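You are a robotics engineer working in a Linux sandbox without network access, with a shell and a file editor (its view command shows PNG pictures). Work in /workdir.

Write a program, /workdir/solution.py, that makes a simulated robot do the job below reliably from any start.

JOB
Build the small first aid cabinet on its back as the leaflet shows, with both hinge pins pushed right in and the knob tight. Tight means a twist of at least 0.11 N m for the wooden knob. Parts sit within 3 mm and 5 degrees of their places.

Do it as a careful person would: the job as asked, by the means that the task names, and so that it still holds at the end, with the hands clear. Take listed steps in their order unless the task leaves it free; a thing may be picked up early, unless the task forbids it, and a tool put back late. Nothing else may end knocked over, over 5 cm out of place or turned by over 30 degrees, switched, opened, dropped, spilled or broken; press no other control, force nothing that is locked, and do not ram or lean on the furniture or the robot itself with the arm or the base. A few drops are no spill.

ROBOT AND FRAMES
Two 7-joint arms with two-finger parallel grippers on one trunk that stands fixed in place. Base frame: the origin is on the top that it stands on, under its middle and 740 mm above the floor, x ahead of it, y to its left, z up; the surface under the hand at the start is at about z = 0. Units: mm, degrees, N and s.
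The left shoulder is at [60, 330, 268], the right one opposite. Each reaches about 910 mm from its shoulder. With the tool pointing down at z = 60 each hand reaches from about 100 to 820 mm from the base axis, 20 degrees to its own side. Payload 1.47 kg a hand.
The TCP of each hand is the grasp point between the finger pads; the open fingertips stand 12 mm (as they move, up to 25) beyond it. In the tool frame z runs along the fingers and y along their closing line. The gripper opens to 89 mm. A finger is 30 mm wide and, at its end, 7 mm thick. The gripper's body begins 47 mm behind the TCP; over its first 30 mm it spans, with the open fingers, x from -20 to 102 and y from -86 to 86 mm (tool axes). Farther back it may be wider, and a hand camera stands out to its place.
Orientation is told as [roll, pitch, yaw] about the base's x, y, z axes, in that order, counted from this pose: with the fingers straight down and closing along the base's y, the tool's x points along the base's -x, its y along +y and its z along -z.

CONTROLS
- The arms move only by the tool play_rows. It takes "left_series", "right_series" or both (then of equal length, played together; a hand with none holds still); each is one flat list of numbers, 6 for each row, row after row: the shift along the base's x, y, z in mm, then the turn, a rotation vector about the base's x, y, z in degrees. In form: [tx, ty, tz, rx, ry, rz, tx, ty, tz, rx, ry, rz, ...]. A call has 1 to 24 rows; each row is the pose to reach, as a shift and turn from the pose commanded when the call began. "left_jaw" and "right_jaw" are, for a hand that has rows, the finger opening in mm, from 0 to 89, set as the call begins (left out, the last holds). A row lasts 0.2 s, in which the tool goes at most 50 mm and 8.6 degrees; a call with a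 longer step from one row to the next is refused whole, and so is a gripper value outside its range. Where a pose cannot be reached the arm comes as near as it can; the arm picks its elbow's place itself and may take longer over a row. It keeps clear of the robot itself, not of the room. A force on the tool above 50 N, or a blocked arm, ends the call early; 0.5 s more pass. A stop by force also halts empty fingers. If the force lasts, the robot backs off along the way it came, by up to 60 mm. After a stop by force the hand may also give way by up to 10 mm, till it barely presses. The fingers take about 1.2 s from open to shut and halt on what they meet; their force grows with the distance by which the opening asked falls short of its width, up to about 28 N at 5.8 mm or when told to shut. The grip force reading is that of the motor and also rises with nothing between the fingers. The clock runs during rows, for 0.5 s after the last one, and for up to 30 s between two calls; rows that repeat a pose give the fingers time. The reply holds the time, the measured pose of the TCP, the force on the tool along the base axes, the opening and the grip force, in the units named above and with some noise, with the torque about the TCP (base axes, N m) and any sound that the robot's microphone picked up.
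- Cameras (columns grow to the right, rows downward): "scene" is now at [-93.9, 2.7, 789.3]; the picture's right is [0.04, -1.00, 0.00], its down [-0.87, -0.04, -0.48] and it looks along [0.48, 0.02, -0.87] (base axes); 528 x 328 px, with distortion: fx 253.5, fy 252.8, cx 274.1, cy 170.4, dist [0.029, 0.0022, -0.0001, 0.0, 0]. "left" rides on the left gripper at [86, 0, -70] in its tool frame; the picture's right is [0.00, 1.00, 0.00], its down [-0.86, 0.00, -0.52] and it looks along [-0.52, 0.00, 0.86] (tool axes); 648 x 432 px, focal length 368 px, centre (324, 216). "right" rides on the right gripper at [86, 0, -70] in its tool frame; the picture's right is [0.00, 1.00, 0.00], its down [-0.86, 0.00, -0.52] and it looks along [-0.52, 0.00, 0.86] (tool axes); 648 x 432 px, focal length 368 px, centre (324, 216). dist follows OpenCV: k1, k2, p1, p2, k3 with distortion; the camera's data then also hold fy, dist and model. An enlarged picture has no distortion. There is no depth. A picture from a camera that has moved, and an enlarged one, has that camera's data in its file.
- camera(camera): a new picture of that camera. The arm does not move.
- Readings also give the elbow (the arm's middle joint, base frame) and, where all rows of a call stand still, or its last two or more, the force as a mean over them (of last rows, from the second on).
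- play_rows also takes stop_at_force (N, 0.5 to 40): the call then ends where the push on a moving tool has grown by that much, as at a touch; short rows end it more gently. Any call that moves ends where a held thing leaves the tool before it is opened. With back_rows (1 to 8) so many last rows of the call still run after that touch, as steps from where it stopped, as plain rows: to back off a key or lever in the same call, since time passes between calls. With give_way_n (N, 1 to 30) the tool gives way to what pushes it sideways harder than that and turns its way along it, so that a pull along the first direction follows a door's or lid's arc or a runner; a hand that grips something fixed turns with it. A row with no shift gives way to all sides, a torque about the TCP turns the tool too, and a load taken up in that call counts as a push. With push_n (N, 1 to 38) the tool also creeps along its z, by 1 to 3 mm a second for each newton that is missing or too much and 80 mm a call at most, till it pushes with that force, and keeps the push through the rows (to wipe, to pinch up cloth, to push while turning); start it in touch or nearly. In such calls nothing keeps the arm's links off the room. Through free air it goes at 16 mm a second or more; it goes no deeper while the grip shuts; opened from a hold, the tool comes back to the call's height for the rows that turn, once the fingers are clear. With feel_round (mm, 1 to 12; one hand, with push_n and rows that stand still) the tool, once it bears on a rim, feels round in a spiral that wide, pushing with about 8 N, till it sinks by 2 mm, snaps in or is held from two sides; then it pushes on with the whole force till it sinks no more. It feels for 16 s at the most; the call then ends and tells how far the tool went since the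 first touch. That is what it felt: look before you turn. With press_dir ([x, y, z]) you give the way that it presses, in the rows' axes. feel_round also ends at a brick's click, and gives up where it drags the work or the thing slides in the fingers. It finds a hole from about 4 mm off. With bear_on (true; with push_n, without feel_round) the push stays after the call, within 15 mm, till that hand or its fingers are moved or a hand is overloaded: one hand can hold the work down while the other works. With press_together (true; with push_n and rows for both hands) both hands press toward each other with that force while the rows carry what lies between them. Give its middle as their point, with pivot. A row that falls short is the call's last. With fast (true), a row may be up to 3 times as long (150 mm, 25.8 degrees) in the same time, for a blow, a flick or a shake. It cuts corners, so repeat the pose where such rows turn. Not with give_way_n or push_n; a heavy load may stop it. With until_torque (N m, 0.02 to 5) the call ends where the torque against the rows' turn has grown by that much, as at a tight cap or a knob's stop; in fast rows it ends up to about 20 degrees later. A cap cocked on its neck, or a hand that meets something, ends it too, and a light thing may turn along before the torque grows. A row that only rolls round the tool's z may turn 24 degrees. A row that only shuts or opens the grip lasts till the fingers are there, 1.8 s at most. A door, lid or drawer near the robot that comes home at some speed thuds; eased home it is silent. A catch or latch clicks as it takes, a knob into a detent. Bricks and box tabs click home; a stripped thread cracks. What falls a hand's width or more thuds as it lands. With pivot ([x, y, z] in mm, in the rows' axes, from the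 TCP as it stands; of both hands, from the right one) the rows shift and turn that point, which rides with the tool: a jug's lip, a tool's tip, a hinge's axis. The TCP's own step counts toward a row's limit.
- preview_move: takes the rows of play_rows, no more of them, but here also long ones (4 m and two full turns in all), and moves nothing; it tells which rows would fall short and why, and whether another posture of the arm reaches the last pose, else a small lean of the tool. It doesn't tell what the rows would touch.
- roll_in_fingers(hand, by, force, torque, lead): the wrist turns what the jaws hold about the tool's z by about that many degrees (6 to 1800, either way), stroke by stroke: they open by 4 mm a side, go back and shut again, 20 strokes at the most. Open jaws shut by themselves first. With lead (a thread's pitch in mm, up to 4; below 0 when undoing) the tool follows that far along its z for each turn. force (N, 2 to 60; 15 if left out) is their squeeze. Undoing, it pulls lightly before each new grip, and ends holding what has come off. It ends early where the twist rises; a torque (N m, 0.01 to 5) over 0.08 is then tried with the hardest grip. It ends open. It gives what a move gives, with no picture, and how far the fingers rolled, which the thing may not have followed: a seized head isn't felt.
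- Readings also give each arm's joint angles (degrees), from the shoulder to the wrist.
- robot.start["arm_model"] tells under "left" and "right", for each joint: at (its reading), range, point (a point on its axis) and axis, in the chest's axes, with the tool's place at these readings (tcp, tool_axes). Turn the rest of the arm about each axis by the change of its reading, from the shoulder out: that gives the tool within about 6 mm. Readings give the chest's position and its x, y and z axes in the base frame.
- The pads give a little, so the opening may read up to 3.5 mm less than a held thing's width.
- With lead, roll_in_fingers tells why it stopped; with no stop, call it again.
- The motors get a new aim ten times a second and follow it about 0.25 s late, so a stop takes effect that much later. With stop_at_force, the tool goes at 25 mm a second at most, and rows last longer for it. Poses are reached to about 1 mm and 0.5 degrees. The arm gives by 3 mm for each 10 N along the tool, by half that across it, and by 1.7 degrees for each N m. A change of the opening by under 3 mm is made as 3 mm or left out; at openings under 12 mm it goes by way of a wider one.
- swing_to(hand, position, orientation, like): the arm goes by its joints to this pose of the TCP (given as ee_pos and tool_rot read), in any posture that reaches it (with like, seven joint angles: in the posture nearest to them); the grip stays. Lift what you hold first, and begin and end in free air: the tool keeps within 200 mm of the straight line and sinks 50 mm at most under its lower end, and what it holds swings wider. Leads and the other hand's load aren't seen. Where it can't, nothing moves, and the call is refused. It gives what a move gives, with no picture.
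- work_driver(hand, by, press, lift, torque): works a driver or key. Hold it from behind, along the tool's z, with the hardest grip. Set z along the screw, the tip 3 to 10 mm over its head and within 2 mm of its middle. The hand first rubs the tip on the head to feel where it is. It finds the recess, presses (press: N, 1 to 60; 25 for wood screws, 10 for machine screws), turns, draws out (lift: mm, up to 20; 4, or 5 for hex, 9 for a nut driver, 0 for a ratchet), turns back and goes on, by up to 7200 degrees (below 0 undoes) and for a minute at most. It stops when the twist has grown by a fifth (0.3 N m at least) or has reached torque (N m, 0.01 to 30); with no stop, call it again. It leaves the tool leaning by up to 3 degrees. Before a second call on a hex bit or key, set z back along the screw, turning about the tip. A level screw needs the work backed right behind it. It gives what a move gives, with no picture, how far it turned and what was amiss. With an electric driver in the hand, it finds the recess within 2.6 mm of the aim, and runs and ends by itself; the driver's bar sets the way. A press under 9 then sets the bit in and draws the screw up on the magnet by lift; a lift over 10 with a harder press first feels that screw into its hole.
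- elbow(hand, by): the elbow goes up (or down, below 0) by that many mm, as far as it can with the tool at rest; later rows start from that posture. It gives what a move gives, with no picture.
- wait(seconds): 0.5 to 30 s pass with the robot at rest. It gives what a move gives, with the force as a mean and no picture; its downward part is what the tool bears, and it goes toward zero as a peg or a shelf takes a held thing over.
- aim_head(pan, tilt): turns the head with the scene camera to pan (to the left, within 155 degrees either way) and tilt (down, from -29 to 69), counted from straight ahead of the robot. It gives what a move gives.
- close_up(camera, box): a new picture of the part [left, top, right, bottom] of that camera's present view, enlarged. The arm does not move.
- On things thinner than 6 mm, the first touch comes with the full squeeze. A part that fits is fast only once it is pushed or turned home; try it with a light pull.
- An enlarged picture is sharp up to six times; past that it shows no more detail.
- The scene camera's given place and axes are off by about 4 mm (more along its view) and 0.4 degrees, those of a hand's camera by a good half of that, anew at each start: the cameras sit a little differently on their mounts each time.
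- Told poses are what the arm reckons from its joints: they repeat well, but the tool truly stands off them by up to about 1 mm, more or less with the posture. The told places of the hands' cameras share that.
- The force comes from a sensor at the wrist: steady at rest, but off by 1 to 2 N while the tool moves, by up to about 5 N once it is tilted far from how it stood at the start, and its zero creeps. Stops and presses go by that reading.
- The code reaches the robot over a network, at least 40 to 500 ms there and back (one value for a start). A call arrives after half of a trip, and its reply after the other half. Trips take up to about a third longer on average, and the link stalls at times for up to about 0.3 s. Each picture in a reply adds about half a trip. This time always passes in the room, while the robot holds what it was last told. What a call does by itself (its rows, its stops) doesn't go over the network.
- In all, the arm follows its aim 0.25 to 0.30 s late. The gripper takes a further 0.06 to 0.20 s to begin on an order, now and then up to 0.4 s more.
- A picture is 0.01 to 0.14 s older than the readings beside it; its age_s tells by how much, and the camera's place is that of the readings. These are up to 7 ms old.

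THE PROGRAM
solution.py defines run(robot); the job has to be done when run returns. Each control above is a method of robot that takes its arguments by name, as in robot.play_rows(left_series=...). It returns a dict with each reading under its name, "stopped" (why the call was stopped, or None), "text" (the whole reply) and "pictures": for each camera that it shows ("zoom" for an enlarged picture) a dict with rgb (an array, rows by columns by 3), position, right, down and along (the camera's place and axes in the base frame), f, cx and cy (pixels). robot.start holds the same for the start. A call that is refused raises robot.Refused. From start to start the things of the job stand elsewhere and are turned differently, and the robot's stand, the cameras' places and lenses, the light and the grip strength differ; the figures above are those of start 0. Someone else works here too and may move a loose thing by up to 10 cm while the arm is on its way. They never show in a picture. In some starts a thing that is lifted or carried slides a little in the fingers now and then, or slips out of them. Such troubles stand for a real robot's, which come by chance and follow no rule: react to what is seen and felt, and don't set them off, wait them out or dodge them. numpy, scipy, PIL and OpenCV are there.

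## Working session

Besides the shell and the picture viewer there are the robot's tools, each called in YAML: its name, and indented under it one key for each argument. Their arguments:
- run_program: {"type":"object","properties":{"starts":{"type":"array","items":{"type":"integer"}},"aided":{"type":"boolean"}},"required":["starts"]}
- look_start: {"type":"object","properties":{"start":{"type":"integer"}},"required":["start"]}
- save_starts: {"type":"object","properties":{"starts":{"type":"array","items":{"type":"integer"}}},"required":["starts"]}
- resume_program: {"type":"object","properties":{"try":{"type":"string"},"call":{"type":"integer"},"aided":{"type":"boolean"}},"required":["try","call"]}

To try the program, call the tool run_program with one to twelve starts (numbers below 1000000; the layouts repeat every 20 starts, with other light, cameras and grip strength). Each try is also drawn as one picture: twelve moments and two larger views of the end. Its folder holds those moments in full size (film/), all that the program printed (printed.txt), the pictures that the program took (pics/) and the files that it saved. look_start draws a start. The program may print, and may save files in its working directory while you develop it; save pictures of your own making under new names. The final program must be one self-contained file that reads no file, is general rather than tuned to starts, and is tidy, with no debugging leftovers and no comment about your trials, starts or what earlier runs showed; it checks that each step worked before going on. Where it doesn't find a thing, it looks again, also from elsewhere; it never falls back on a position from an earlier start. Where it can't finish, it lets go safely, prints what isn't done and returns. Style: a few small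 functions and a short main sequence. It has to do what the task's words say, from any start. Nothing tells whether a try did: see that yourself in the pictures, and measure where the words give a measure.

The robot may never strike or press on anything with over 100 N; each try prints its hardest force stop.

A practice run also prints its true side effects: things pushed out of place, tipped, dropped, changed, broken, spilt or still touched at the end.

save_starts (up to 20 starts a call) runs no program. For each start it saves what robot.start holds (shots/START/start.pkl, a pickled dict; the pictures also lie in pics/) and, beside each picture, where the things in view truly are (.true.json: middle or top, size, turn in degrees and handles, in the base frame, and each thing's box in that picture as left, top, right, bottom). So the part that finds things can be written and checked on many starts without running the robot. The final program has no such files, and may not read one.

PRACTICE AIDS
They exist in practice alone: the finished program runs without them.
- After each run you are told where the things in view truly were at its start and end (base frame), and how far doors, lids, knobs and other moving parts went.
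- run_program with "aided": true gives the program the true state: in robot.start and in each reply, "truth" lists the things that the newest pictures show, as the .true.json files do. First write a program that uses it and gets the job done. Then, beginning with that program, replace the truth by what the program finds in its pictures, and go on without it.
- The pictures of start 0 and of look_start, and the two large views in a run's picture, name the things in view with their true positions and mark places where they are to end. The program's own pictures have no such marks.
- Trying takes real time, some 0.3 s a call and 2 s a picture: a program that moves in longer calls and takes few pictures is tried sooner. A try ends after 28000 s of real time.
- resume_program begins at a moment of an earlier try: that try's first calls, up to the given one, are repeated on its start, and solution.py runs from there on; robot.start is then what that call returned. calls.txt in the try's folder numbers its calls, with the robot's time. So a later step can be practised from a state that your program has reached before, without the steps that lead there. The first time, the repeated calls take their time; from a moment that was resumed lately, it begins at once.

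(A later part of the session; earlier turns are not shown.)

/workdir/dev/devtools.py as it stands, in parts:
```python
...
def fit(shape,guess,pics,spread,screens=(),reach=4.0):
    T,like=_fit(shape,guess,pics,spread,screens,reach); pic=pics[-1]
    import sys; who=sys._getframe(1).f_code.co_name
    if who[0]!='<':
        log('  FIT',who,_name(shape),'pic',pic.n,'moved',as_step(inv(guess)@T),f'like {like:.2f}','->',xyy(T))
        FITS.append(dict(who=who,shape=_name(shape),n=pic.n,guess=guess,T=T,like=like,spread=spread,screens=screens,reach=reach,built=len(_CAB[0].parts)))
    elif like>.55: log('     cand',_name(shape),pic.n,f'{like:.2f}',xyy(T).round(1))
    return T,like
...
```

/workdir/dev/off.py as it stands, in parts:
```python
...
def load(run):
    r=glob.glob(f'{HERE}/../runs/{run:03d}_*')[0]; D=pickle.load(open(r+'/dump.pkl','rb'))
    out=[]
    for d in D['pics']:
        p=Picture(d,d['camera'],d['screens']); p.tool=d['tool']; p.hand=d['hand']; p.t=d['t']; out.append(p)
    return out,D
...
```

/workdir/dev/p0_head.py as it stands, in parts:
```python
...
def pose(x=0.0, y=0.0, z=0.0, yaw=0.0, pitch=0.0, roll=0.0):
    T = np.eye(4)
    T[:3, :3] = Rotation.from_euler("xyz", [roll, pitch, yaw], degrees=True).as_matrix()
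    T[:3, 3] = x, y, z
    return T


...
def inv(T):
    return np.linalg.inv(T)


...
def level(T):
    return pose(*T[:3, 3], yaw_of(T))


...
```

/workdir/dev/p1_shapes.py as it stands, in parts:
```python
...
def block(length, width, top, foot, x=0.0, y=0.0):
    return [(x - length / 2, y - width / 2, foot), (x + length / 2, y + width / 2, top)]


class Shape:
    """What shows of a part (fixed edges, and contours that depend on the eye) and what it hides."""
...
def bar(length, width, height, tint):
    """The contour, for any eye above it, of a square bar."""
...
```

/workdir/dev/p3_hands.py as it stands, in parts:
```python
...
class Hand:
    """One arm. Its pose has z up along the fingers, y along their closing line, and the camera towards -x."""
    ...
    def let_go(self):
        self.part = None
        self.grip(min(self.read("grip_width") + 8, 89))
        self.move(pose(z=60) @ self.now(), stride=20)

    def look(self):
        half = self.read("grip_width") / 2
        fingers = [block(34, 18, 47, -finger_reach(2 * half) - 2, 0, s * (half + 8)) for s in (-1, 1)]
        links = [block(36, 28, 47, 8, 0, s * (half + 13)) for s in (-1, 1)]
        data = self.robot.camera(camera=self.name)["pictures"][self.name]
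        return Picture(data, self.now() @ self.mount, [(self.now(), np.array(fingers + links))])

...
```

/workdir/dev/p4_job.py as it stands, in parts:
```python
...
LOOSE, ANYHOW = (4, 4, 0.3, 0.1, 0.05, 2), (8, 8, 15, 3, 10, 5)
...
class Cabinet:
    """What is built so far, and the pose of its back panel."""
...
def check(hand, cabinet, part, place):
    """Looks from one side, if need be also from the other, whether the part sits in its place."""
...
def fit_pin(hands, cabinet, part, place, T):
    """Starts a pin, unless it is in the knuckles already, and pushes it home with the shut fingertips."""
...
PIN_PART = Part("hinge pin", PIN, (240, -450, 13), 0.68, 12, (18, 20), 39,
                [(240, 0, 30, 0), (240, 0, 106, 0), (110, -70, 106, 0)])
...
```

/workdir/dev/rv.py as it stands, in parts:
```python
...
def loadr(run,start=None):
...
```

View /workdir/pics/a.png

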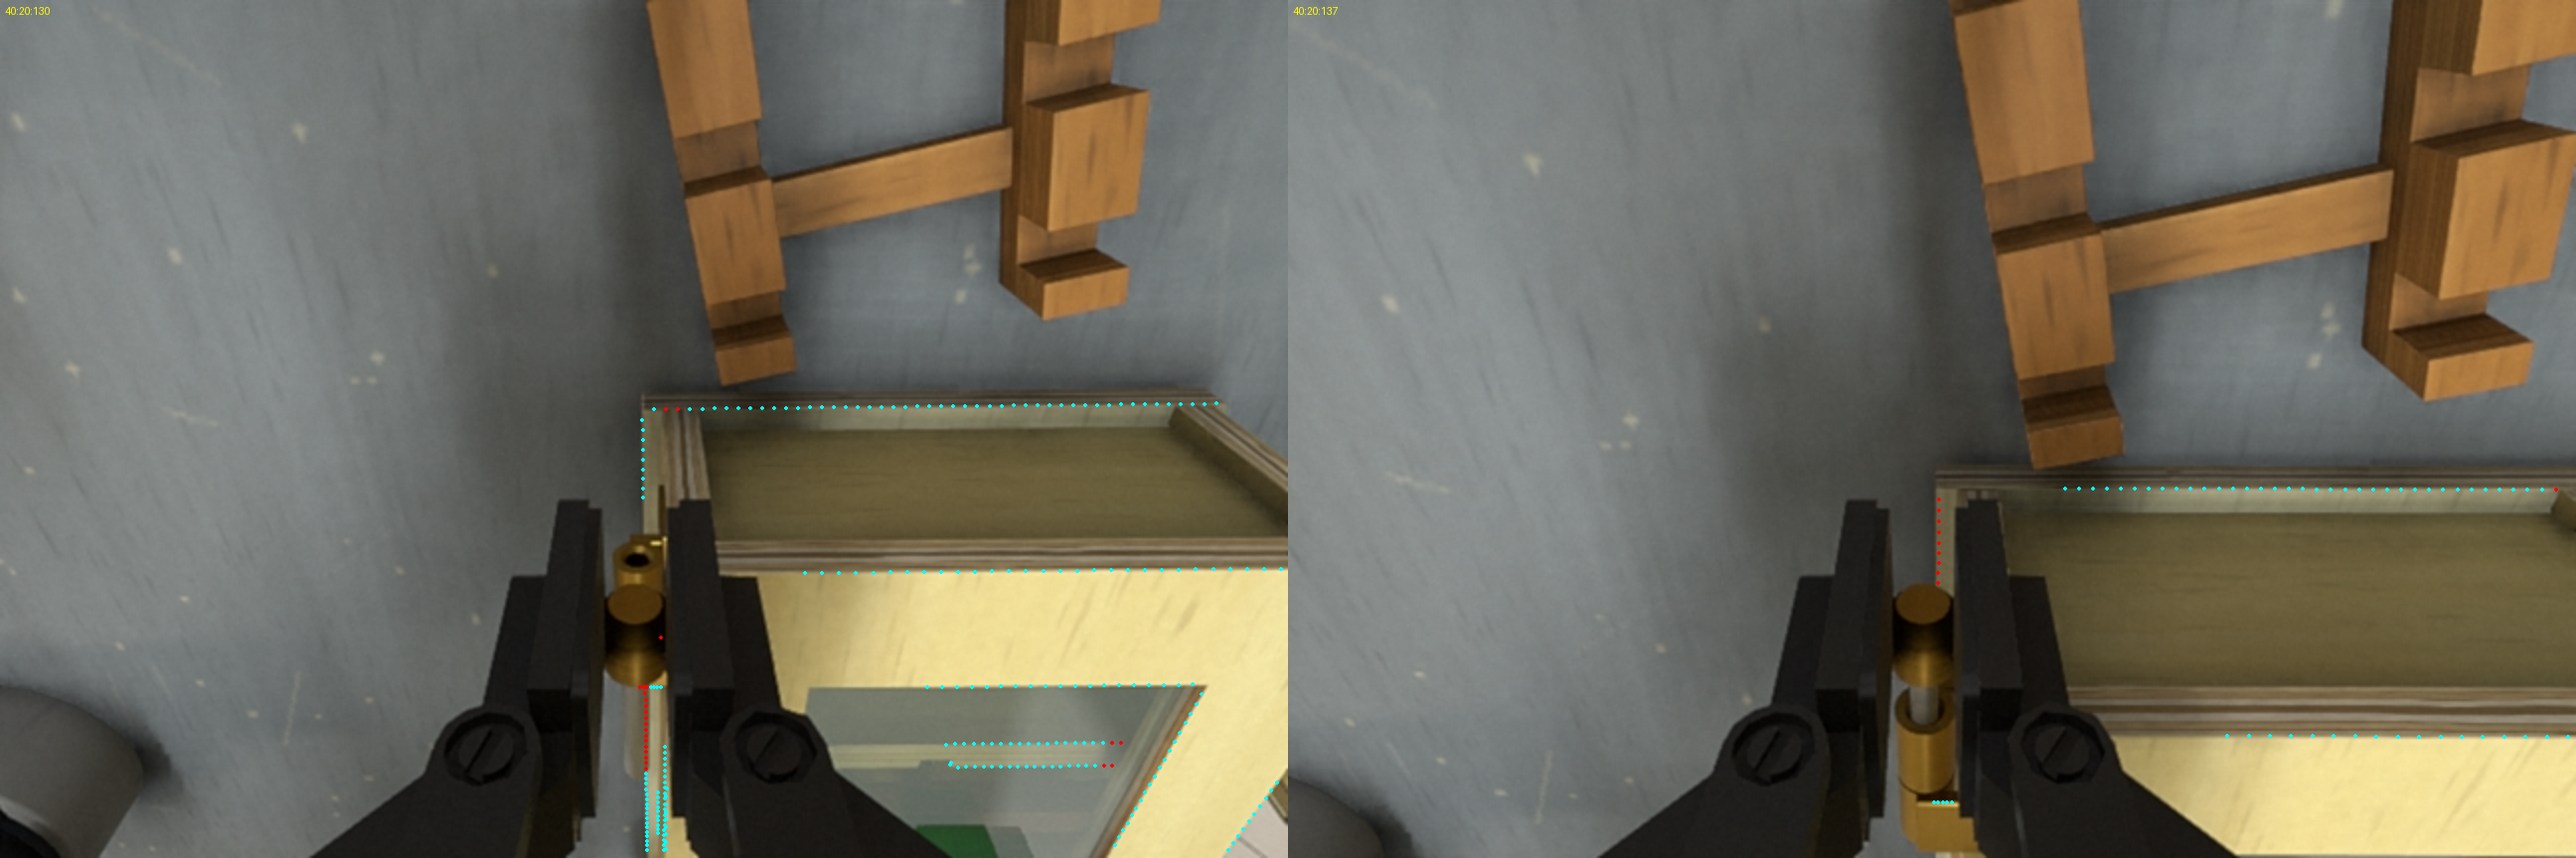

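```bash
cd /workdir/dev; ls; cat x6.py; cat mk.sh; grep -n "132[4-8]\." /workdir/runs/040_start20/calls.txt | cut -c1-150; grep MOUNT /workdir/runs/040_start20/log.txt; grep -n "15[12][0-9]\." /workdir/runs/040_start31/calls.txt | cut -c1-120
```

```text
bias.py
devtools.py
drop.py
ed.py
fc.py
fz.py
h1.py
ih.py
kin.py
lg
mk.sh
mont.py
off.py
old
p0_head.py
p1_shapes.py
p2_vision.py
p3_hands.py
p4_job.py
pk.py
rv.py
s0.py
s1.py
sg.py
spread.py
stop_door.py
tilt.py
tr.py
v.py
x1.py
x2.py
x3.py
x4.py
x5.py
x6.py
z1.py
z2.py

def _run(robot):
    left, right = Hand(robot, "left"), Hand(robot, "right"); hands=(right,left); cabinet=Cabinet()
    left.park(); right.park(); calibrate(right,cabinet); hand=right; part=RAIL_PART
    for roll in (8,13,17,21,25,29,33,17,21,25):
        for pic in lookouts(right,RAIL_PART.area,420):
            found=sightings(RAIL,12,pic,.8); break
        T=min(found,key=cabinet.clearance); T=T@pose(yaw=180*(yaw_of(T)>0))
        try:
            take(hand,cabinet,part,T,grasp_at(part,0,0,roll))
            w=hand.read('grip_width'); z=hand.now()[2,3]
            carry(hand,[pose(z=80)@T]); hand.look()
            x=min((x for x in PICS[-1]['truth'] if 'rail' in x['name']),key=lambda x:-x['centre'][2])
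            say('roll',roll,'w',w,'z',z,'held',hand.held[:3,3],'inhand',apply(inv(hand.now()),x['centre']),x['tilt'])
            hand.push((0,0,-85),3); hand.let_go()
        except Trouble: hand.move(hand.now()@pose(z=60))
    right.park(); left.park()
#!/bin/bash
# mk.sh [extra files]: builds solution.py
cd /workdir/dev; cat p[0-9]_*.py "$@" > ../solution.py; python3 -m py_compile ../solution.py && rm -rf ../__pycache__
793:793 1324.6 s play_rows
794:794 1324.6 s camera
795:795 1325.9 s play_rows
796:796 1326.0 s camera
797:797 1328.3 s play_rows
   39.2 MOUNT [ 0.94  0.75 -2.19  0.03 -0.1   0.29] [387.42  38.66  10.93  -0.     0.   -91.56]
   79.6 MOUNT [ 0.65 -0.47 -0.62  0.18  0.03 -0.02] [387.25  37.82  10.52  -0.01  -0.01 -91.45]
843:843 1511.3 s play_rows
844:844 1513.0 s play_rows
845:845 1514.8 s play_rows
846:846 1514.9 s camera
847:847 1516.3 s play_rows
848:848 1519.4 s play_rows
849:849 1520.8 s play_rows
850:850 1522.3 s play_rows
851:851 1523.9 s play_rows
852:852 1525.4 s play_rows
853:853 1526.7 s play_rows
854:854 1528.2 s play_rows
855:855 1528.4 s preview_move
```

```bash
cd /workdir/dev; cat > res.py <<'E'
# res.py RUN START PICN  -> state.py with restored(robot)
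import pickle,sys,numpy as np
run,start,n=map(int,sys.argv[1:4])
D=pickle.load(open(f'/workdir/runs/{run:03d}_start{start}/dump.pkl','rb'))
P=D['pics']; m={}
for p in P[:max(n+1,20)]: m[p['hand']]=(np.linalg.inv(p['tool'])@p['camera']).tolist()
F=[f for f in D['fits'] if f['n']<=n and f['who']=='refit'][-1]
T=F['T'].copy(); yaw=np.degrees(np.arctan2(T[1,0],T[0,0]))
built=[f for f in D['fits'] if f['n']<=n][-1]['built']
parts=[(s,p.tolist()) for s,p in D['parts'][:built]]
held=P[n]['held']
open('state.py','w').write(f'''
def restored(robot):
    hs=[]
    for name in ('left','right'):
        h=Hand.__new__(Hand); h.robot,h.name,h.side=robot,name,1 if name=='left' else -1
        h.shoulder=np.array([60,330*h.side]); h.reading=robot.start; h.mount=np.array({m}[name]); h.part=h.held=h.way=None; hs.append(h)
    c=Cabinet(); c.pose=pose({T[0,3]},{T[1,3]},{F['guess'][2,3]},{yaw}); c.parts=[(globals()[s],np.array(p)) for s,p in {parts}]
    hs[{int(P[n]['hand']=='right')}].held=np.array({None if held is None else held.tolist()})
    return hs[0],hs[1],c
''')
print(built,[s for s,_ in parts],P[n]['t'],P[n]['part'])
E
python3 res.py 40 20 137
cat > x7.py <<'E'

def _run(robot):
    left,right,cabinet=restored(robot); hand=right; place=pose(-140,-97,72,180)
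    hand.part=PIN_PART
    hand.let_go()
    hand.look()
    T=cabinet.pose@place@pose(14)
    fit_pin((right,left),cabinet,PIN_PART,place,T)
    check(hand,cabinet,PIN_PART,place)
E
./mk.sh devtools.py state.py x7.py
```

```text
13 ['PANEL', 'PLAIN_SIDE', 'HINGE_SIDE', 'END_BOARD', 'END_BOARD', 'SHELF', 'SHELF', 'DIVIDER', 'RAIL', 'RAIL', 'RAIL', 'DOOR', 'PIN'] 1325.9 hinge pin
```

resume_program:
  try: "040_start20"
  call: 796
  aided: true

```text
start 20: the program ran to its end; ended at 1349 s after 22 calls; force stops 0; side effects: none; picture: runs/041_start20/film.png
truly, at the start (base frame, mm): cabinet back panel middle [387.0, 39.0, 6.0], turned -91.0 degrees; hinge side middle [363.0, 278.0, 47.0], turned -169.0 degrees; plain side middle [372.0, 228.0, 41.0], turned -169.0 degrees; end board middle [331.0, 444.0, 46.0], turned -79.0 degrees; grooved shelf middle [348.0, 358.0, 42.0], turned -79.0 degrees; end board middle [339.0, 401.0, 46.0], turned -79.0 degrees; grooved shelf middle [356.0, 314.0, 42.0], turned -79.0 degrees; divider middle [341.0, -396.0, 30.0], turned 6.0 degrees; guard rail middle [178.0, 117.0, 6.0], turned -2.0 degrees; guard rail middle [135.0, -24.0, 6.0], turned -3.0 degrees; guard rail middle [265.0, 73.0, 6.0], turned -1.0 degrees; glazed cabinet door middle [360.0, -238.0, 30.0], turned 180.0 degrees; hinge pin middle [202.0, -409.0, 13.0], turned -84.0 degrees; hinge pin middle [247.0, -405.0, 13.0], turned -84.0 degrees; wooden knob middle [587.0, -291.0, 15.0], turned -122.0 degrees; leaflet middle [629.0, 20.0, 133.0], turned -90.0 degrees
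truly, at the end (base frame, mm): cabinet back panel middle [387.0, 38.0, 6.0], turned -91.0 degrees; hinge side middle [297.0, 40.0, 46.0], turned -91.0 degrees; plain side middle [470.0, 37.0, 40.0], turned 89.0 degrees; end board middle [384.0, -88.0, 45.0], turned -91.0 degrees; grooved shelf middle [386.0, -4.0, 41.0], turned 89.0 degrees; end board middle [389.0, 164.0, 45.0], turned -91.0 degrees; grooved shelf middle [388.0, 80.0, 41.0], turned -91.0 degrees; divider middle [386.0, 38.0, 37.0], turned 88.0 degrees; guard rail middle [388.0, 54.0, 72.0], turned 89.0 degrees; guard rail middle [389.0, 138.0, 72.0], turned -91.0 degrees; guard rail middle [386.0, -30.0, 72.0], turned 89.0 degrees; glazed cabinet door middle [380.0, 38.0, 90.0], turned -91.0 degrees; hinge pin middle [292.0, 168.0, 84.0], turned 88.0 degrees; wooden knob middle [587.0, -291.0, 15.0], turned -122.0 degrees; board stand middle [352.0, 336.0, 15.0], turned -79.0 degrees; red knob middle [305.0, 565.0, 16.0], turned -90.0 degrees
end 1348.8 7 pics
```

```bash
cd /workdir/dev; W=190 ./lg 41 20 0 2000
```

```text
 1327.0 r n=1 {'right_jaw': 19.6} goal [295.1 215.2 105. -0.4 -0.3 -91.6] err [-0.03 1.2 -0.09 -0. 0. 0.] F [0.2 1. -0.8] M [-0.12 0.03 0.] w 19.6 q7 -18.6 
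 1328.6 r n=5 goal [296.3 215.2 164.9 -0.4 -0.3 -91.6] err [0.01 -0.6 -0.4 -0. 0. 0.] F [0. 1.2 -1.] M [-0.15 0. 0.] w 19.6 q7 -18.9 
 1328.6 PIC 0 right [295.7 215.2 164.5 -0.4 -0.3 -91.6]
 1329.9 r n=3 goal [296.35 231.55 153.41 0. 0. -91.88] err [-0.05 -0.26 -0.41 0.1 0.2 0.28] F [-0.2 1. -0.5] M [-0.12 -0.02 0.] w 19.6 q7 -17.9 
 1331.1 r n=1 {'right_jaw': 0.0} goal [296.1 231.6 153. 0.1 0.2 -91.6] err [0.1 0. 0. -0. 0. -0.] F [-0.2 1. -0.5] M [-0.13 -0.02 0.] w 0.0 q7 -17.9 
 1334.1 r n=12 touch=5 goal [296.1 231.5 103. 0.1 0.2 -91.6] err [0.01 -0.3 0.1 -0. 0. -0.] F [0. 0.9 -0.7] M [-0.11 -0.01 0.] w 0.0 q7 -17.3 
 1334.1 offset None [19.01 0.37 -0.41 -0.1 -0.2 0.28] feed
 1335.5 r n=4 touch=3.5 goal [295.64 226.5 103.1 0.1 0.2 -91.6] err [-0.72 0.65 1. -0. 0.1 -0.] F [0.1 2.4 -0.1] M [-0.13 0.01 -0.02] w 0.0 q7 -17.5 
 1335.5 PIC 1 right [296.3 227.2 104.1 0.1 0.3 -91.6]
 1335.5 FIT refit joined pic 1 moved [-0.12 -0. 0.2 -0. 0.01 0.] like 0.00 -> [387.1 39.58 11.61 -0. 0.01 -91.88]
 1335.5 offset None [14.64 -0.27 0.53 -0.1 -0.3 0.28] feed
 1337.1 r n=4 touch=3.5 goal [296.14 222.2 104.1 0.1 0.3 -91.6] err [0.41 -0.13 -0.3 0. -0.1 0.] F [0. 1.2 -0.8] M [-0.15 0. 0.] w 0.0 q7 -17.6 
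 1337.1 PIC 2 right [296. 221.8 103.8 0.1 0.2 -91.6]
 1337.1 FIT refit joined pic 2 moved [-0. -0. 0.21 -0. 0.01 0.] like 0.00 -> [387.1 39.59 11.62 -0. 0.01 -91.88]
 1337.1 offset None [9.2 -0.15 0.29 -0.1 -0.2 0.28] feed
 1338.6 r n=4 touch=3.5 goal [295.84 216.8 103.8 0.1 0.2 -91.6] err [-0.19 -0.34 -0.2 -0. 0. -0.] F [0. 1.1 -0.5] M [-0.13 -0.01 0.] w 0.0 q7 -17.8 
 1338.6 PIC 3 right [295.5 217. 103.6 0.1 0.2 -91.6]
 1338.6 FIT refit joined pic 3 moved [-0.13 -0. 0.22 -0. 0.01 0.] like 0.00 -> [387.11 39.71 11.63 -0. 0.01 -91.88]
 1338.6 offset None [4.26 0.19 0.09 -0.1 -0.2 0.28] feed
 1340.2 r n=4 touch=3.5 goal [295.34 212. 103.6 0.1 0.2 -91.6] err [0.09 0.57 -0. -0. 0. -0.] F [-0.1 2. -0.5] M [-0.12 -0.01 0.] w 0.0 q7 -18.1 
 1340.2 PIC 4 right [295.9 211.9 103.6 0.1 0.2 -91.6]
 1340.2 FIT refit joined pic 4 moved [0.06 -0. 0.24 -0. 0.01 0.] like 0.00 -> [387.1 39.65 11.65 -0. 0.01 -91.88]
 1340.2 offset None [-0.77 -0.38 0.09 -0.1 -0.2 0.28] feed
 1341.6 r n=4 touch=3.5 goal [295.74 206.9 103.6 0.1 0.2 -91.6] err [-4.28 -0.75 0.59 0.1 0.4 0.1] F [0.1 1. -0.5] M [-0.11 0.01 0.01] w 0.0 q7 -18.2 STOP4 by as much as was asked; the comma
 1341.6 PIC 5 right [295.1 211.2 104.2 0.2 0.6 -91.5]
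 1341.6 FIT refit joined pic 5 moved [1.67 -0. 0.16 -0. 0.01 0.] like 0.00 -> [387.05 37.99 11.57 -0. 0.01 -91.88]
 1341.6 offset None [0.32 0.31 0.48 -0.2 -0.6 0.38] feed
 1343.0 r n=3 touch=15 goal [295.26 216.2 104.2 0.2 0.6 -91.5] err [0.19 0.54 -0.5 -0. -0. 0.] F [0. 0.7 -0.4] M [-0.08 -0.01 0.01] w 0.0 q7 -18.0 
 1344.2 r n=1 {'right_jaw': 8.0} goal [295.8 216. 103.7 0.2 0.6 -91.5] err [0.19 0.01 0.5 -0. -0. 0.] F [0. 0.7 -0.4] M [-0.09 -0.01 0.] w 8.0 q7 -18.0 
 1345.8 r n=5 goal [295.8 215.8 164.2 0.2 0.6 -91.5] err [-0.39 -0.41 -0.1 -0. -0. 0.] F [-0.1 1. -0.8] M [-0.13 -0.02 0.] w 8.0 q7 -18.5 
 1345.8 >> check right hinge pin
 1347.4 r n=1 {'right_jaw': 60.0} goal [295.4 216.2 164.1 0.2 0.6 -91.5] err [0.3 0.01 -0.2 -0. -0. 0.] F [0. 1. -0.6] M [-0.12 -0.01 0.] w 60.4 q7 -18.5 
 1348.8 r n=4 goal [355.38 214.33 184.11 0.2 0.6 -91.5] err [0.12 0.13 0.49 -0. -0. 0.] F [0. 1.2 -0.6] M [-0.15 -0.01 -0.01] w 60.4 q7 -24.0 
 1348.8 PIC 6 right [355.5 214.2 184.6 0.2 0.6 -91.5]
 1348.8 FIT refit joined pic 6 moved [-0.27 -1.12 -0.04 0.02 0.05 0.66] like 0.68 -> [385.94 38.3 11.37 0.02 0.05 -91.22]
 1348.8 FIT check PIN pic 6 moved [-0.15 -1.04 -0.06 -0. 0. -0.08] like 0.99 -> [292.97 180.16 83.35 -0. 0. 88.71]
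 1348.8 LIKE PIN 6 0.99
```

```bash
cd /workdir/dev; grep -n -E "PROBE|TROUBLE" /workdir/runs/040_start32/log.txt | head -20; W=200 ./lg 40 32 640 880 'INHAND|touch=2|touch=8|insert|PROBE|straddle' | sed -E 's/goal \[[^]]*\] //; s/by as much.*//; s/q7 [-0-9.]*//' | awk 'NR<16 || NR>36'
```

```text
118:  173.9 PROBE left plain side True 2 [0.55 0.71 0.05]
194:  255.5 PROBE left hinge side True 4 [ 0.17 -0.26 -0.01]
280:  344.1 PROBE left end board True 2 [-0.14 -0.17  0.17]
354:  415.7 PROBE left end board True 3 [ 0.59 -0.36  0.19]
425:  490.2 PROBE left shelf True 1 [-0.05 -0.16  0.09]
514:  586.3 PROBE left shelf True 5 [ 0.21  0.33 -0.11]
595:  676.6 PROBE right divider True 1 [ 0.37  0.38 -0.08]
720:  836.8 PROBE left rail False 35 [ 0.01 -0.74  0.51]
736:  849.8 PROBE left rail True 1 [ 0.19 -0.1  -0.22]
754:  859.0 TROUBLE the rail is not in its place
800:  927.6 TROUBLE the fingers missed the rail
869: 1001.2 TROUBLE no hand can bring the rail from where it lies
918: 1063.4 TROUBLE the fingers missed the rail
957: 1135.5 TROUBLE the fingers missed the rail
1029: 1225.5 TROUBLE the fingers missed the rail
1119: 1318.8 TROUBLE no hand can bring the rail from where it lies
1230: 1425.2 TROUBLE the rail is not where it was seen
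1231: 1425.2 TROUBLE the rail is not where it was seen
 641.0 INHAND divider 83 [0.7 -0.5 -24.4] tilt 0
 644.6 INHAND divider 84 [-0.1 -0.3 -24.9] tilt 0
 651.8 INHAND divider 85 [0.4 0.3 -24.5] tilt 0
 654.6 INHAND divider 86 [-0.3 -0.5 -24.5] tilt 0
 659.7 INHAND divider 87 [0.4 0.4 -25.3] tilt 0
 665.3 INHAND divider 88 [0.2 0.4 -25.] tilt 0
 665.3 >> insert right
 667.9 INHAND divider 89 [0. 0.4 -24.7] tilt 0
 674.0 r n=20 touch=2 err [0.1 -0.31 4.82 0.1 -0. -0.] F [0.1 -0.2 0.8] M [0.06 -0.01 0.] w 8.8  STOP19 
 676.6 r n=9 touch=2 err [0.31 0.36 -0.1 -0.1 0.3 -0.08] F [0. -0.4 -0.1] M [0.06 0.02 0.01] w 8.8  
 676.6 PROBE right divider True 1 [0.37 0.38 -0.08]
 676.6 offset divider [0.37 0.38 52.9 -0.1 0.3 -0.08] insert
 679.8 r n=13 touch=8 err [0.08 -0.11 3.8 0. 0. -0.1] F [-0.4 -0.4 0.8] M [0. -0.02 0.] w 8.8  STOP13 
 679.8 offset divider [0.47 0.27 -0.2 -0.1 0.3 -0.18] insert
 718.7 FIT straddle RAIL pic 92 moved [-1.53 1.44 -0.11 -0. 0. -0.08] like 0.94 -> [165.81 120.5 11.88 -0. 0. -120.02]
 800.7 l n=10 touch=2 err [0.05 -0.1 3.9 0. 0.1 0.01] F [0.1 -0.7 0.6] M [0.07 -0.01 0.] w 12.0  STOP8 
 802.8 l n=9 touch=2 err [-0.19 0. 4.3 -0.1 0.1 -0.09] F [0.4 -1.9 -0.5] M [0.11 0.03 0.07] w 12.0  STOP7 
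 805.2 l n=9 touch=2 err [0.03 0.14 3.9 -0. -0.3 -0.19] F [0.2 -0.9 0.7] M [0.11 0.01 0.] w 12.0  STOP8 
 807.5 l n=10 touch=2 err [-0.56 -0.28 3.6 0. 0.2 0.11] F [0.1 -0.9 0.7] M [0.08 -0.01 0.] w 12.0  STOP8 
 809.9 l n=10 touch=2 err [0.29 0.37 4.2 0. -0.2 0.01] F [0.2 -1.1 0.4] M [0.12 0. -0.01] w 12.0  STOP8 
 812.4 l n=10 touch=2 err [0.1 0.04 3.2 -0. 0.4 0.11] F [0. -1.1 0.9] M [0.11 -0.04 -0.01] w 12.0  STOP9 
 814.6 l n=10 touch=2 err [0.07 -0.09 4.3 -0. -0.4 -0.39] F [0.2 -0.8 0.3] M [0.1 0.03 0.] w 12.0  STOP8 
 817.0 l n=9 touch=2 err [0.11 -0.04 2.9 0. 0.2 0.21] F [0.2 -1.1 0.4] M [0.12 0. -0.01] w 12.0  STOP8 
 819.1 l n=9 touch=2 err [0.18 0.06 5.8 -0. -0.1 -0.09] F [0.2 -1.1 -0.3] M [0.13 0.04 0.] w 12.0  STOP7 
 821.0 l n=9 touch=2 err [-0.76 -0.66 5.4 0. -0.1 0.21] F [0.2 -1. 0.5] M [0.13 0.04 -0.01] w 12.0  STOP6 
 823.1 l n=10 touch=2 err [0.72 0.88 4.3 0. -0.1 0.01] F [0.4 -1.2 -0.1] M [0.1 0.03 0.03] w 12.0  STOP7 
 825.1 l n=9 touch=2 err [0.05 -0.51 6.3 -0.1 0.3 0.01] F [0. -0.8 0.3] M [0.1 0.04 -0.01] w 12.0  STOP6 
 827.4 l n=9 touch=2 err [-0.68 0.18 3.2 0.4 -0.1 -0.19] F [0.1 -1.2 0.1] M [0.13 0.02 0.] w 12.0  STOP8 
 829.7 l n=10 touch=2 err [0.4 0.49 3.9 -0.3 -0.1 0.21] F [0.2 -1.5 -0.3] M [0.04 0. 0.07] w 12.0  STOP8 
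 832.3 l n=10 touch=2 err [0.32 -0.63 2.8 0.2 0.3 -0.29] F [0.4 -0.8 0.9] M [0.11 0. 0.01] w 12.0  STOP9 
 834.8 l n=9 touch=2 err [-0.77 0.07 3. 0. -0.2 0.11] F [0.1 -1. -0.1] M [0.11 0.02 0.01] w 12.0  STOP9 
 836.8 l n=10 touch=2 err [-0.14 0.14 6. 0. 0.2 0.11] F [0.5 -0.9 0.1] M [0.11 0.07 0.] w 12.0  STOP6 
 836.8 PROBE left rail False 35 [0.01 -0.74 0.51]
 836.8 offset rail [0.01 -0.74 13. 0. -0.2 0.51] insert
 841.7 INHAND rail 94 [2. -0.5 -6.6] tilt 1
 847.2 l n=18 touch=2 err [-0.66 -0.05 6.81 -0.1 -0.1 0.] F [0.3 -0.6 0.8] M [0.11 0.09 -0.01] w 12.0  STOP15 
 849.8 l n=9 touch=2 err [-0.12 0.1 1.3 -0. 0.3 -0.22] F [0.1 -1.1 0.8] M [0.1 -0.04 0.04] w 12.0  STOP9 
 849.8 PROBE left rail True 1 [0.19 -0.1 -0.22]
 849.8 offset rail [0.19 -0.1 8.3 -0. -0.3 -0.22] insert
 851.2 l n=4 touch=8 err [-0.39 0.32 1.8 0.1 0.4 -0.] F [-0.3 -0.6 3.3] M [0.14 -0.22 0.04] w 12.0  
 851.2 offset rail [0.67 -0.45 -2.2 -0.1 -0.7 -0.22] insert
```

```bash
cd /workdir/dev; grep -h -E "INHAND rail|PROBE.*rail" /workdir/runs/040_start{32,33,30,28,27}/log.txt | sed 's/  */ /g' | head -40; K=1 RAW=1 C=3 python3 v.py 40:32:93 40:32:94 40:33:93 40:30:96 40:28:94 40:27:93; cat rv.py; cat v.py
```

```text
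 752.8 INHAND rail 93 [ 2.6 0.3 -5.3] tilt 0
 836.8 PROBE left rail False 35 [ 0.01 -0.74 0.51]
 841.7 INHAND rail 94 [ 2. -0.5 -6.6] tilt 1
 849.8 PROBE left rail True 1 [ 0.19 -0.1 -0.22]
 786.9 INHAND rail 94 [-1.7 0.4 -7. ] tilt 0
 795.0 PROBE right rail True 1 [ 0.01 -0.81 0.05]
 871.7 INHAND rail 99 [ 0.4 -0.6 -5.4] tilt 1
 879.7 PROBE right rail True 1 [ 0.14 0.18 -0.01]
 945.6 INHAND rail 103 [-0.5 -0.3 -6. ] tilt 0
 953.8 PROBE right rail True 1 [ 0.06 0. -0.06]
 812.3 INHAND rail 94 [-2.3 -0.6 -4.8] tilt 1
 823.3 PROBE right rail True 2 [1.32 0.16 0.12]
 912.6 INHAND rail 99 [ 1.3 -0. -5.5] tilt 0
 935.3 PROBE left rail True 7 [-1.7 0.22 0.16]
 999.9 INHAND rail 103 [ 2.6 0.7 -5.6] tilt 0
 1013.2 PROBE right rail True 3 [-1.71 -0.29 0.16]
 707.2 INHAND rail 91 [-1.9 0.4 -5.5] tilt 1
 717.1 PROBE left rail True 2 [0.88 0.18 0.11]
 779.6 INHAND rail 95 [-0.2 0.2 -5.6] tilt 0
 789.5 PROBE right rail True 2 [-0.45 -0.78 0.09]
 857.3 INHAND rail 99 [ 2. -0.2 -5.3] tilt 0
 869.1 PROBE left rail True 3 [-1.23 -0.07 0.15]
 866.6 INHAND rail 92 [ 2. -0.2 -5.1] tilt 0
 883.9 PROBE right rail True 4 [-0.95 -0.31 -0.26]
 968.0 INHAND rail 96 [-2.9 -0. -5.4] tilt 0
 992.4 PROBE left rail True 7 [ 1.09 -0.28 0.02]
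 1076.3 INHAND rail 100 [-1.4 -0.2 -5.5] tilt 0
 1098.5 PROBE left rail True 6 [1.02 0.15 0.21]
from off import *
def loadr(run,start=None):
    r=glob.glob(f'{HERE}/../runs/{run:03d}_start{"*" if start is None else start}')[0]; D=pickle.load(open(r+'/dump.pkl','rb'))
    files=sorted((f for f in glob.glob(r+'/pics/*.png') if not os.path.basename(f).startswith('000_')),key=lambda f:int(os.path.basename(f).split('_')[0]))
    files=files[len(files)-len(D['pics']):]
    class L:
        def __getitem__(s,i):
            d=dict(D['pics'][i]); d['rgb']=np.array(Image.open(files[i]).convert('RGB'))
            p=Picture(d,d['camera'],d['screens']); p.__dict__.update({k:d[k] for k in ('tool','hand','t','truth','held','part')}); p.n=i; return p
        def __len__(s): return len(files)
    return L(),D
def shape_of(D,f):
    return joined([(globals()[s],p) for s,p in D['parts'][:f['built']]]) if f['shape']=='joined' else globals()[f['shape']]
def show(run,start,ns,cols=3,k=1.5,out='a'):
    P,D=loadr(run,start); ims=[]
    for n in ns:
        p=P[n]; im=Image.fromarray(p.rgb.astype(np.uint8)).resize((int(648*k),int(432*k)),Image.BICUBIC)
        for f in D['fits']:
            if f['n']==n: im=overlay(p,shape_of(D,f),f['T'],f['screens'],k=k,im=im)
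        ImageDraw.Draw(im).text((5,5),str(n),fill='yellow'); ims.append(im)
    mont(ims,cols,out)
if __name__=='__main__':
    ns=[int(x) for x in sys.argv[3].split(',')]
    show(int(sys.argv[1]),sys.argv[2],ns,2 if len(ns)<5 else 3,1.4 if len(ns)<5 else 1)
from rv import *
# v.py run:start:n ... [k]
ims=[]; k=float(os.environ.get('K',1))
for a in sys.argv[1:]:
    run,s,n=a.split(':'); P,D=loadr(int(run),s); n=int(n); p=P[n]
    im=Image.fromarray(p.rgb.astype(np.uint8)).resize((int(648*k),int(432*k)),Image.BICUBIC)
    if not os.environ.get('RAW'):
      for f in D['fits']:
        if f['n']==n: im=overlay(p,shape_of(D,f),f['T'],f['screens'],k=k,im=im)
    ImageDraw.Draw(im).text((5,5),a,fill='yellow'); ims.append(im)
mont(ims,int(os.environ.get('C',3)))
```

View /workdir/pics/a.png

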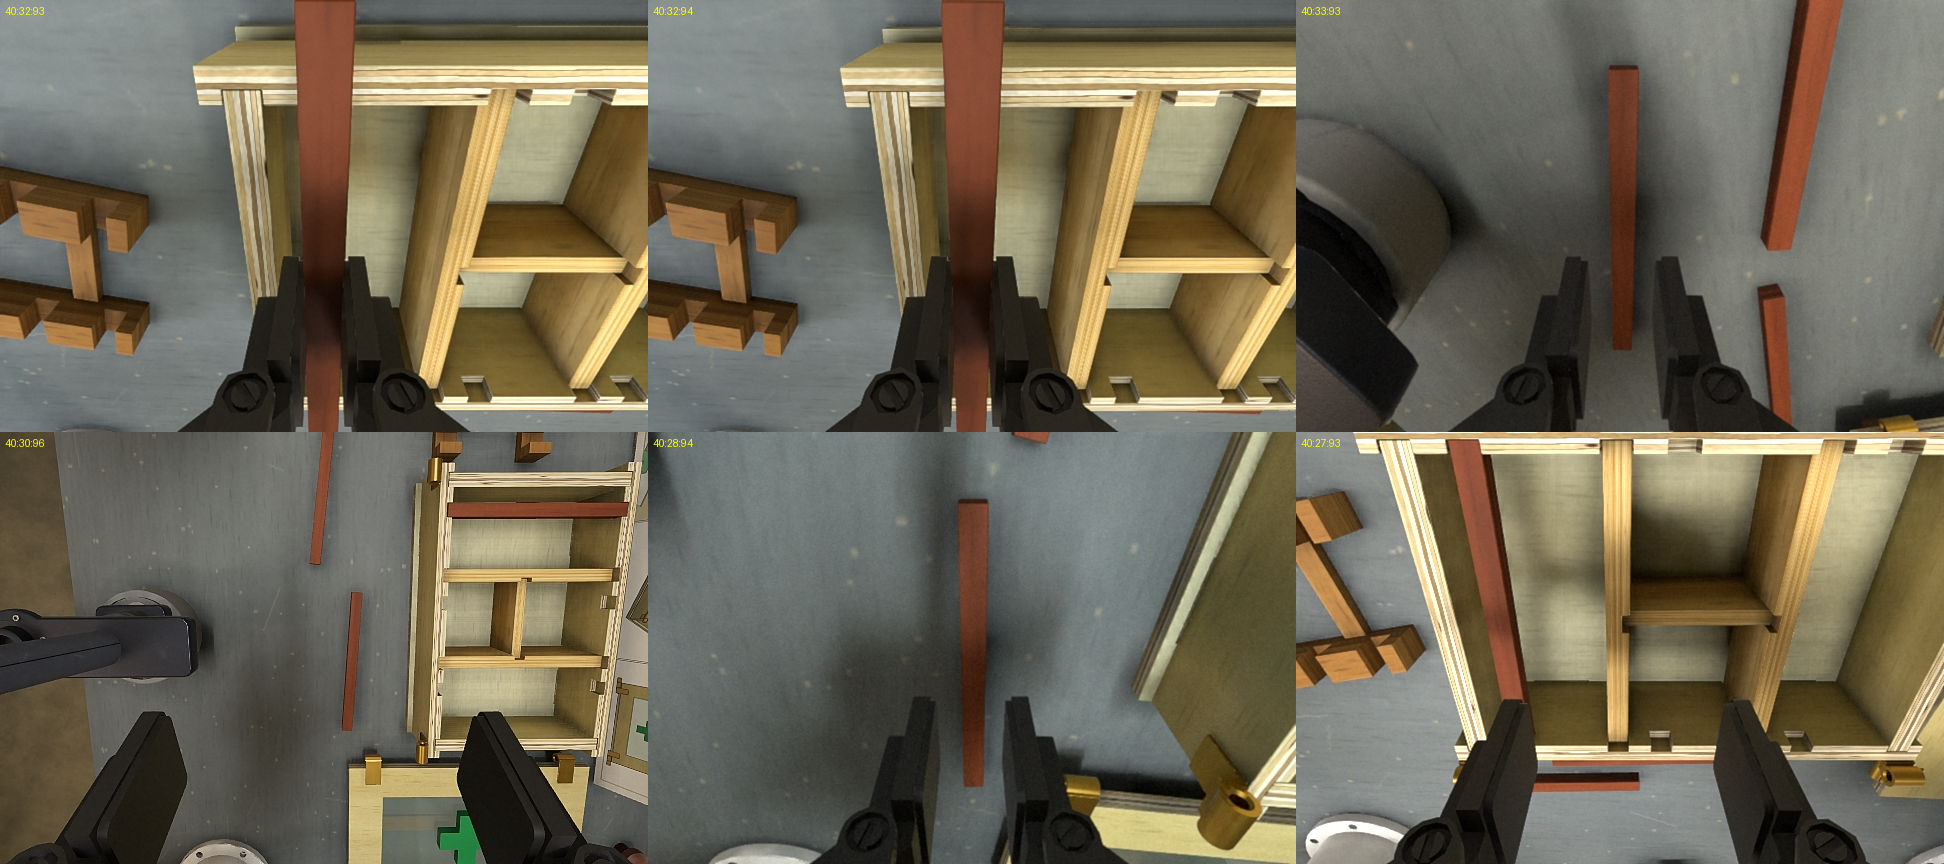

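```bash
cd /workdir/dev; cat off.py | head -30; cat > z3.py <<'E'
from rv import *
import glob
variants={'old':(1.5,-1.5,0),'a':(1.0,-1.5,0),'b':(0.75,-1.5,0),'c':(0.9,-2,0),'d':(0.7,-1,-1)}
res={k:[] for k in variants}; lk={k:[] for k in variants}
for d in sorted(glob.glob('/workdir/runs/035_*')+glob.glob('/workdir/runs/040_*')):
    run=int(d.split('/')[-1][:3]); s=d.split('start')[-1]
    P,D=loadr(run,s)
    for f in [f for f in D['fits'] if f['who']=='straddle' and f['shape']=='RAIL'][:4]:
        p=P[f['n']]
        x=min((x for x in p.truth if 'rail' in x['name']),key=lambda x:np.linalg.norm(x['centre']-f['T'][:3,3]))
        if x['tilt']>1 or np.linalg.norm(x['centre']-f['T'][:3,3])>12: continue
        for k,t in variants.items():
            sh=Shape([], [block(163, 12, 0, -12)], [bar(163, 12, 12, t)])
            T,like=fit(sh,f['guess'],[p],LOOSE,f['screens'])
            e=(T[:3,3]-x['centre'])@level(p.tool)[:3,:2]
            res[k].append(e); lk[k].append(like)
for k,v in res.items():
    v=np.array(v); print(k,len(v),v.mean(0).round(2),v.std(0).round(2),abs(v).max(0).round(1),'like',np.mean(lk[k]).round(2),np.min(lk[k]).round(2))
E
python3 z3.py
```

```text
import sys,pickle,glob,json
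import numpy as np
from PIL import Image, ImageDraw
import os
HERE=os.path.dirname(os.path.abspath(__file__))
for f in sorted(glob.glob(HERE+'/p[0-9]_*.py')): exec(compile(open(f).read(),f,'exec'))
np.set_printoptions(precision=2,suppress=True,linewidth=170)
def campose(d):
    T=np.eye(4); M=np.c_[d['right'],d['down'],d['along']]; T[:3,:3]=Rotation.from_matrix(M).as_matrix(); T[:3,3]=d['position']; return T
def overlay(pic,shape,T,screens=(),k=2,im=None):
    if im is None: im=Image.fromarray(pic.rgb.astype(np.uint8)).resize((pic.rgb.shape[1]*k,pic.rgb.shape[0]*k),Image.BICUBIC)
    d=ImageDraw.Draw(im)
    P,n,o,c=match_edges(pic,shape,T,.5,screens)
    if len(P):
        for (u,v),oo,cc in zip((pic.project(P)+.5)*k,o,c):
            d.ellipse([u-1.5,v-1.5,u+1.5,v+1.5],fill='cyan' if abs(oo)<1 and cc>8 else 'red')
    return im
def xyy(T): return np.r_[T[:3,3],Rotation.from_matrix(T[:3,:3]).as_euler('xyz',degrees=True)]
def load(run):
    r=glob.glob(f'{HERE}/../runs/{run:03d}_*')[0]; D=pickle.load(open(r+'/dump.pkl','rb'))
    out=[]
    for d in D['pics']:
        p=Picture(d,d['camera'],d['screens']); p.tool=d['tool']; p.hand=d['hand']; p.t=d['t']; out.append(p)
    return out,D
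def mont(ims,n,out='a'):
    ims=[Image.fromarray(i.rgb.astype(np.uint8)) if isinstance(i,Picture) else i for i in ims]
    w=max(i.width for i in ims); h=max(i.height for i in ims)
    M=Image.new('RGB',(w*n,h*((len(ims)+n-1)//n)))
    for k,i in enumerate(ims): M.paste(i,(w*(k%n),h*(k//n)))
    M.save(f'{HERE}/../pics/{out}.png')
old 71 [ 0.87 -0.19] [1.25 0.44] [3.4 1.4] like 0.86 0.38
a 71 [-0.16 -0.18] [0.56 0.44] [1.5 1.4] like 0.92 0.39
b 71 [-0.11 -0.18] [0.55 0.43] [1.5 1.4] like 0.92 0.43
c 71 [-0.1  -0.18] [0.55 0.44] [1.5 1.4] like 0.92 0.49
d 71 [-0.1  -0.17] [0.55 0.45] [1.5 1.3] like 0.92 0.49
```

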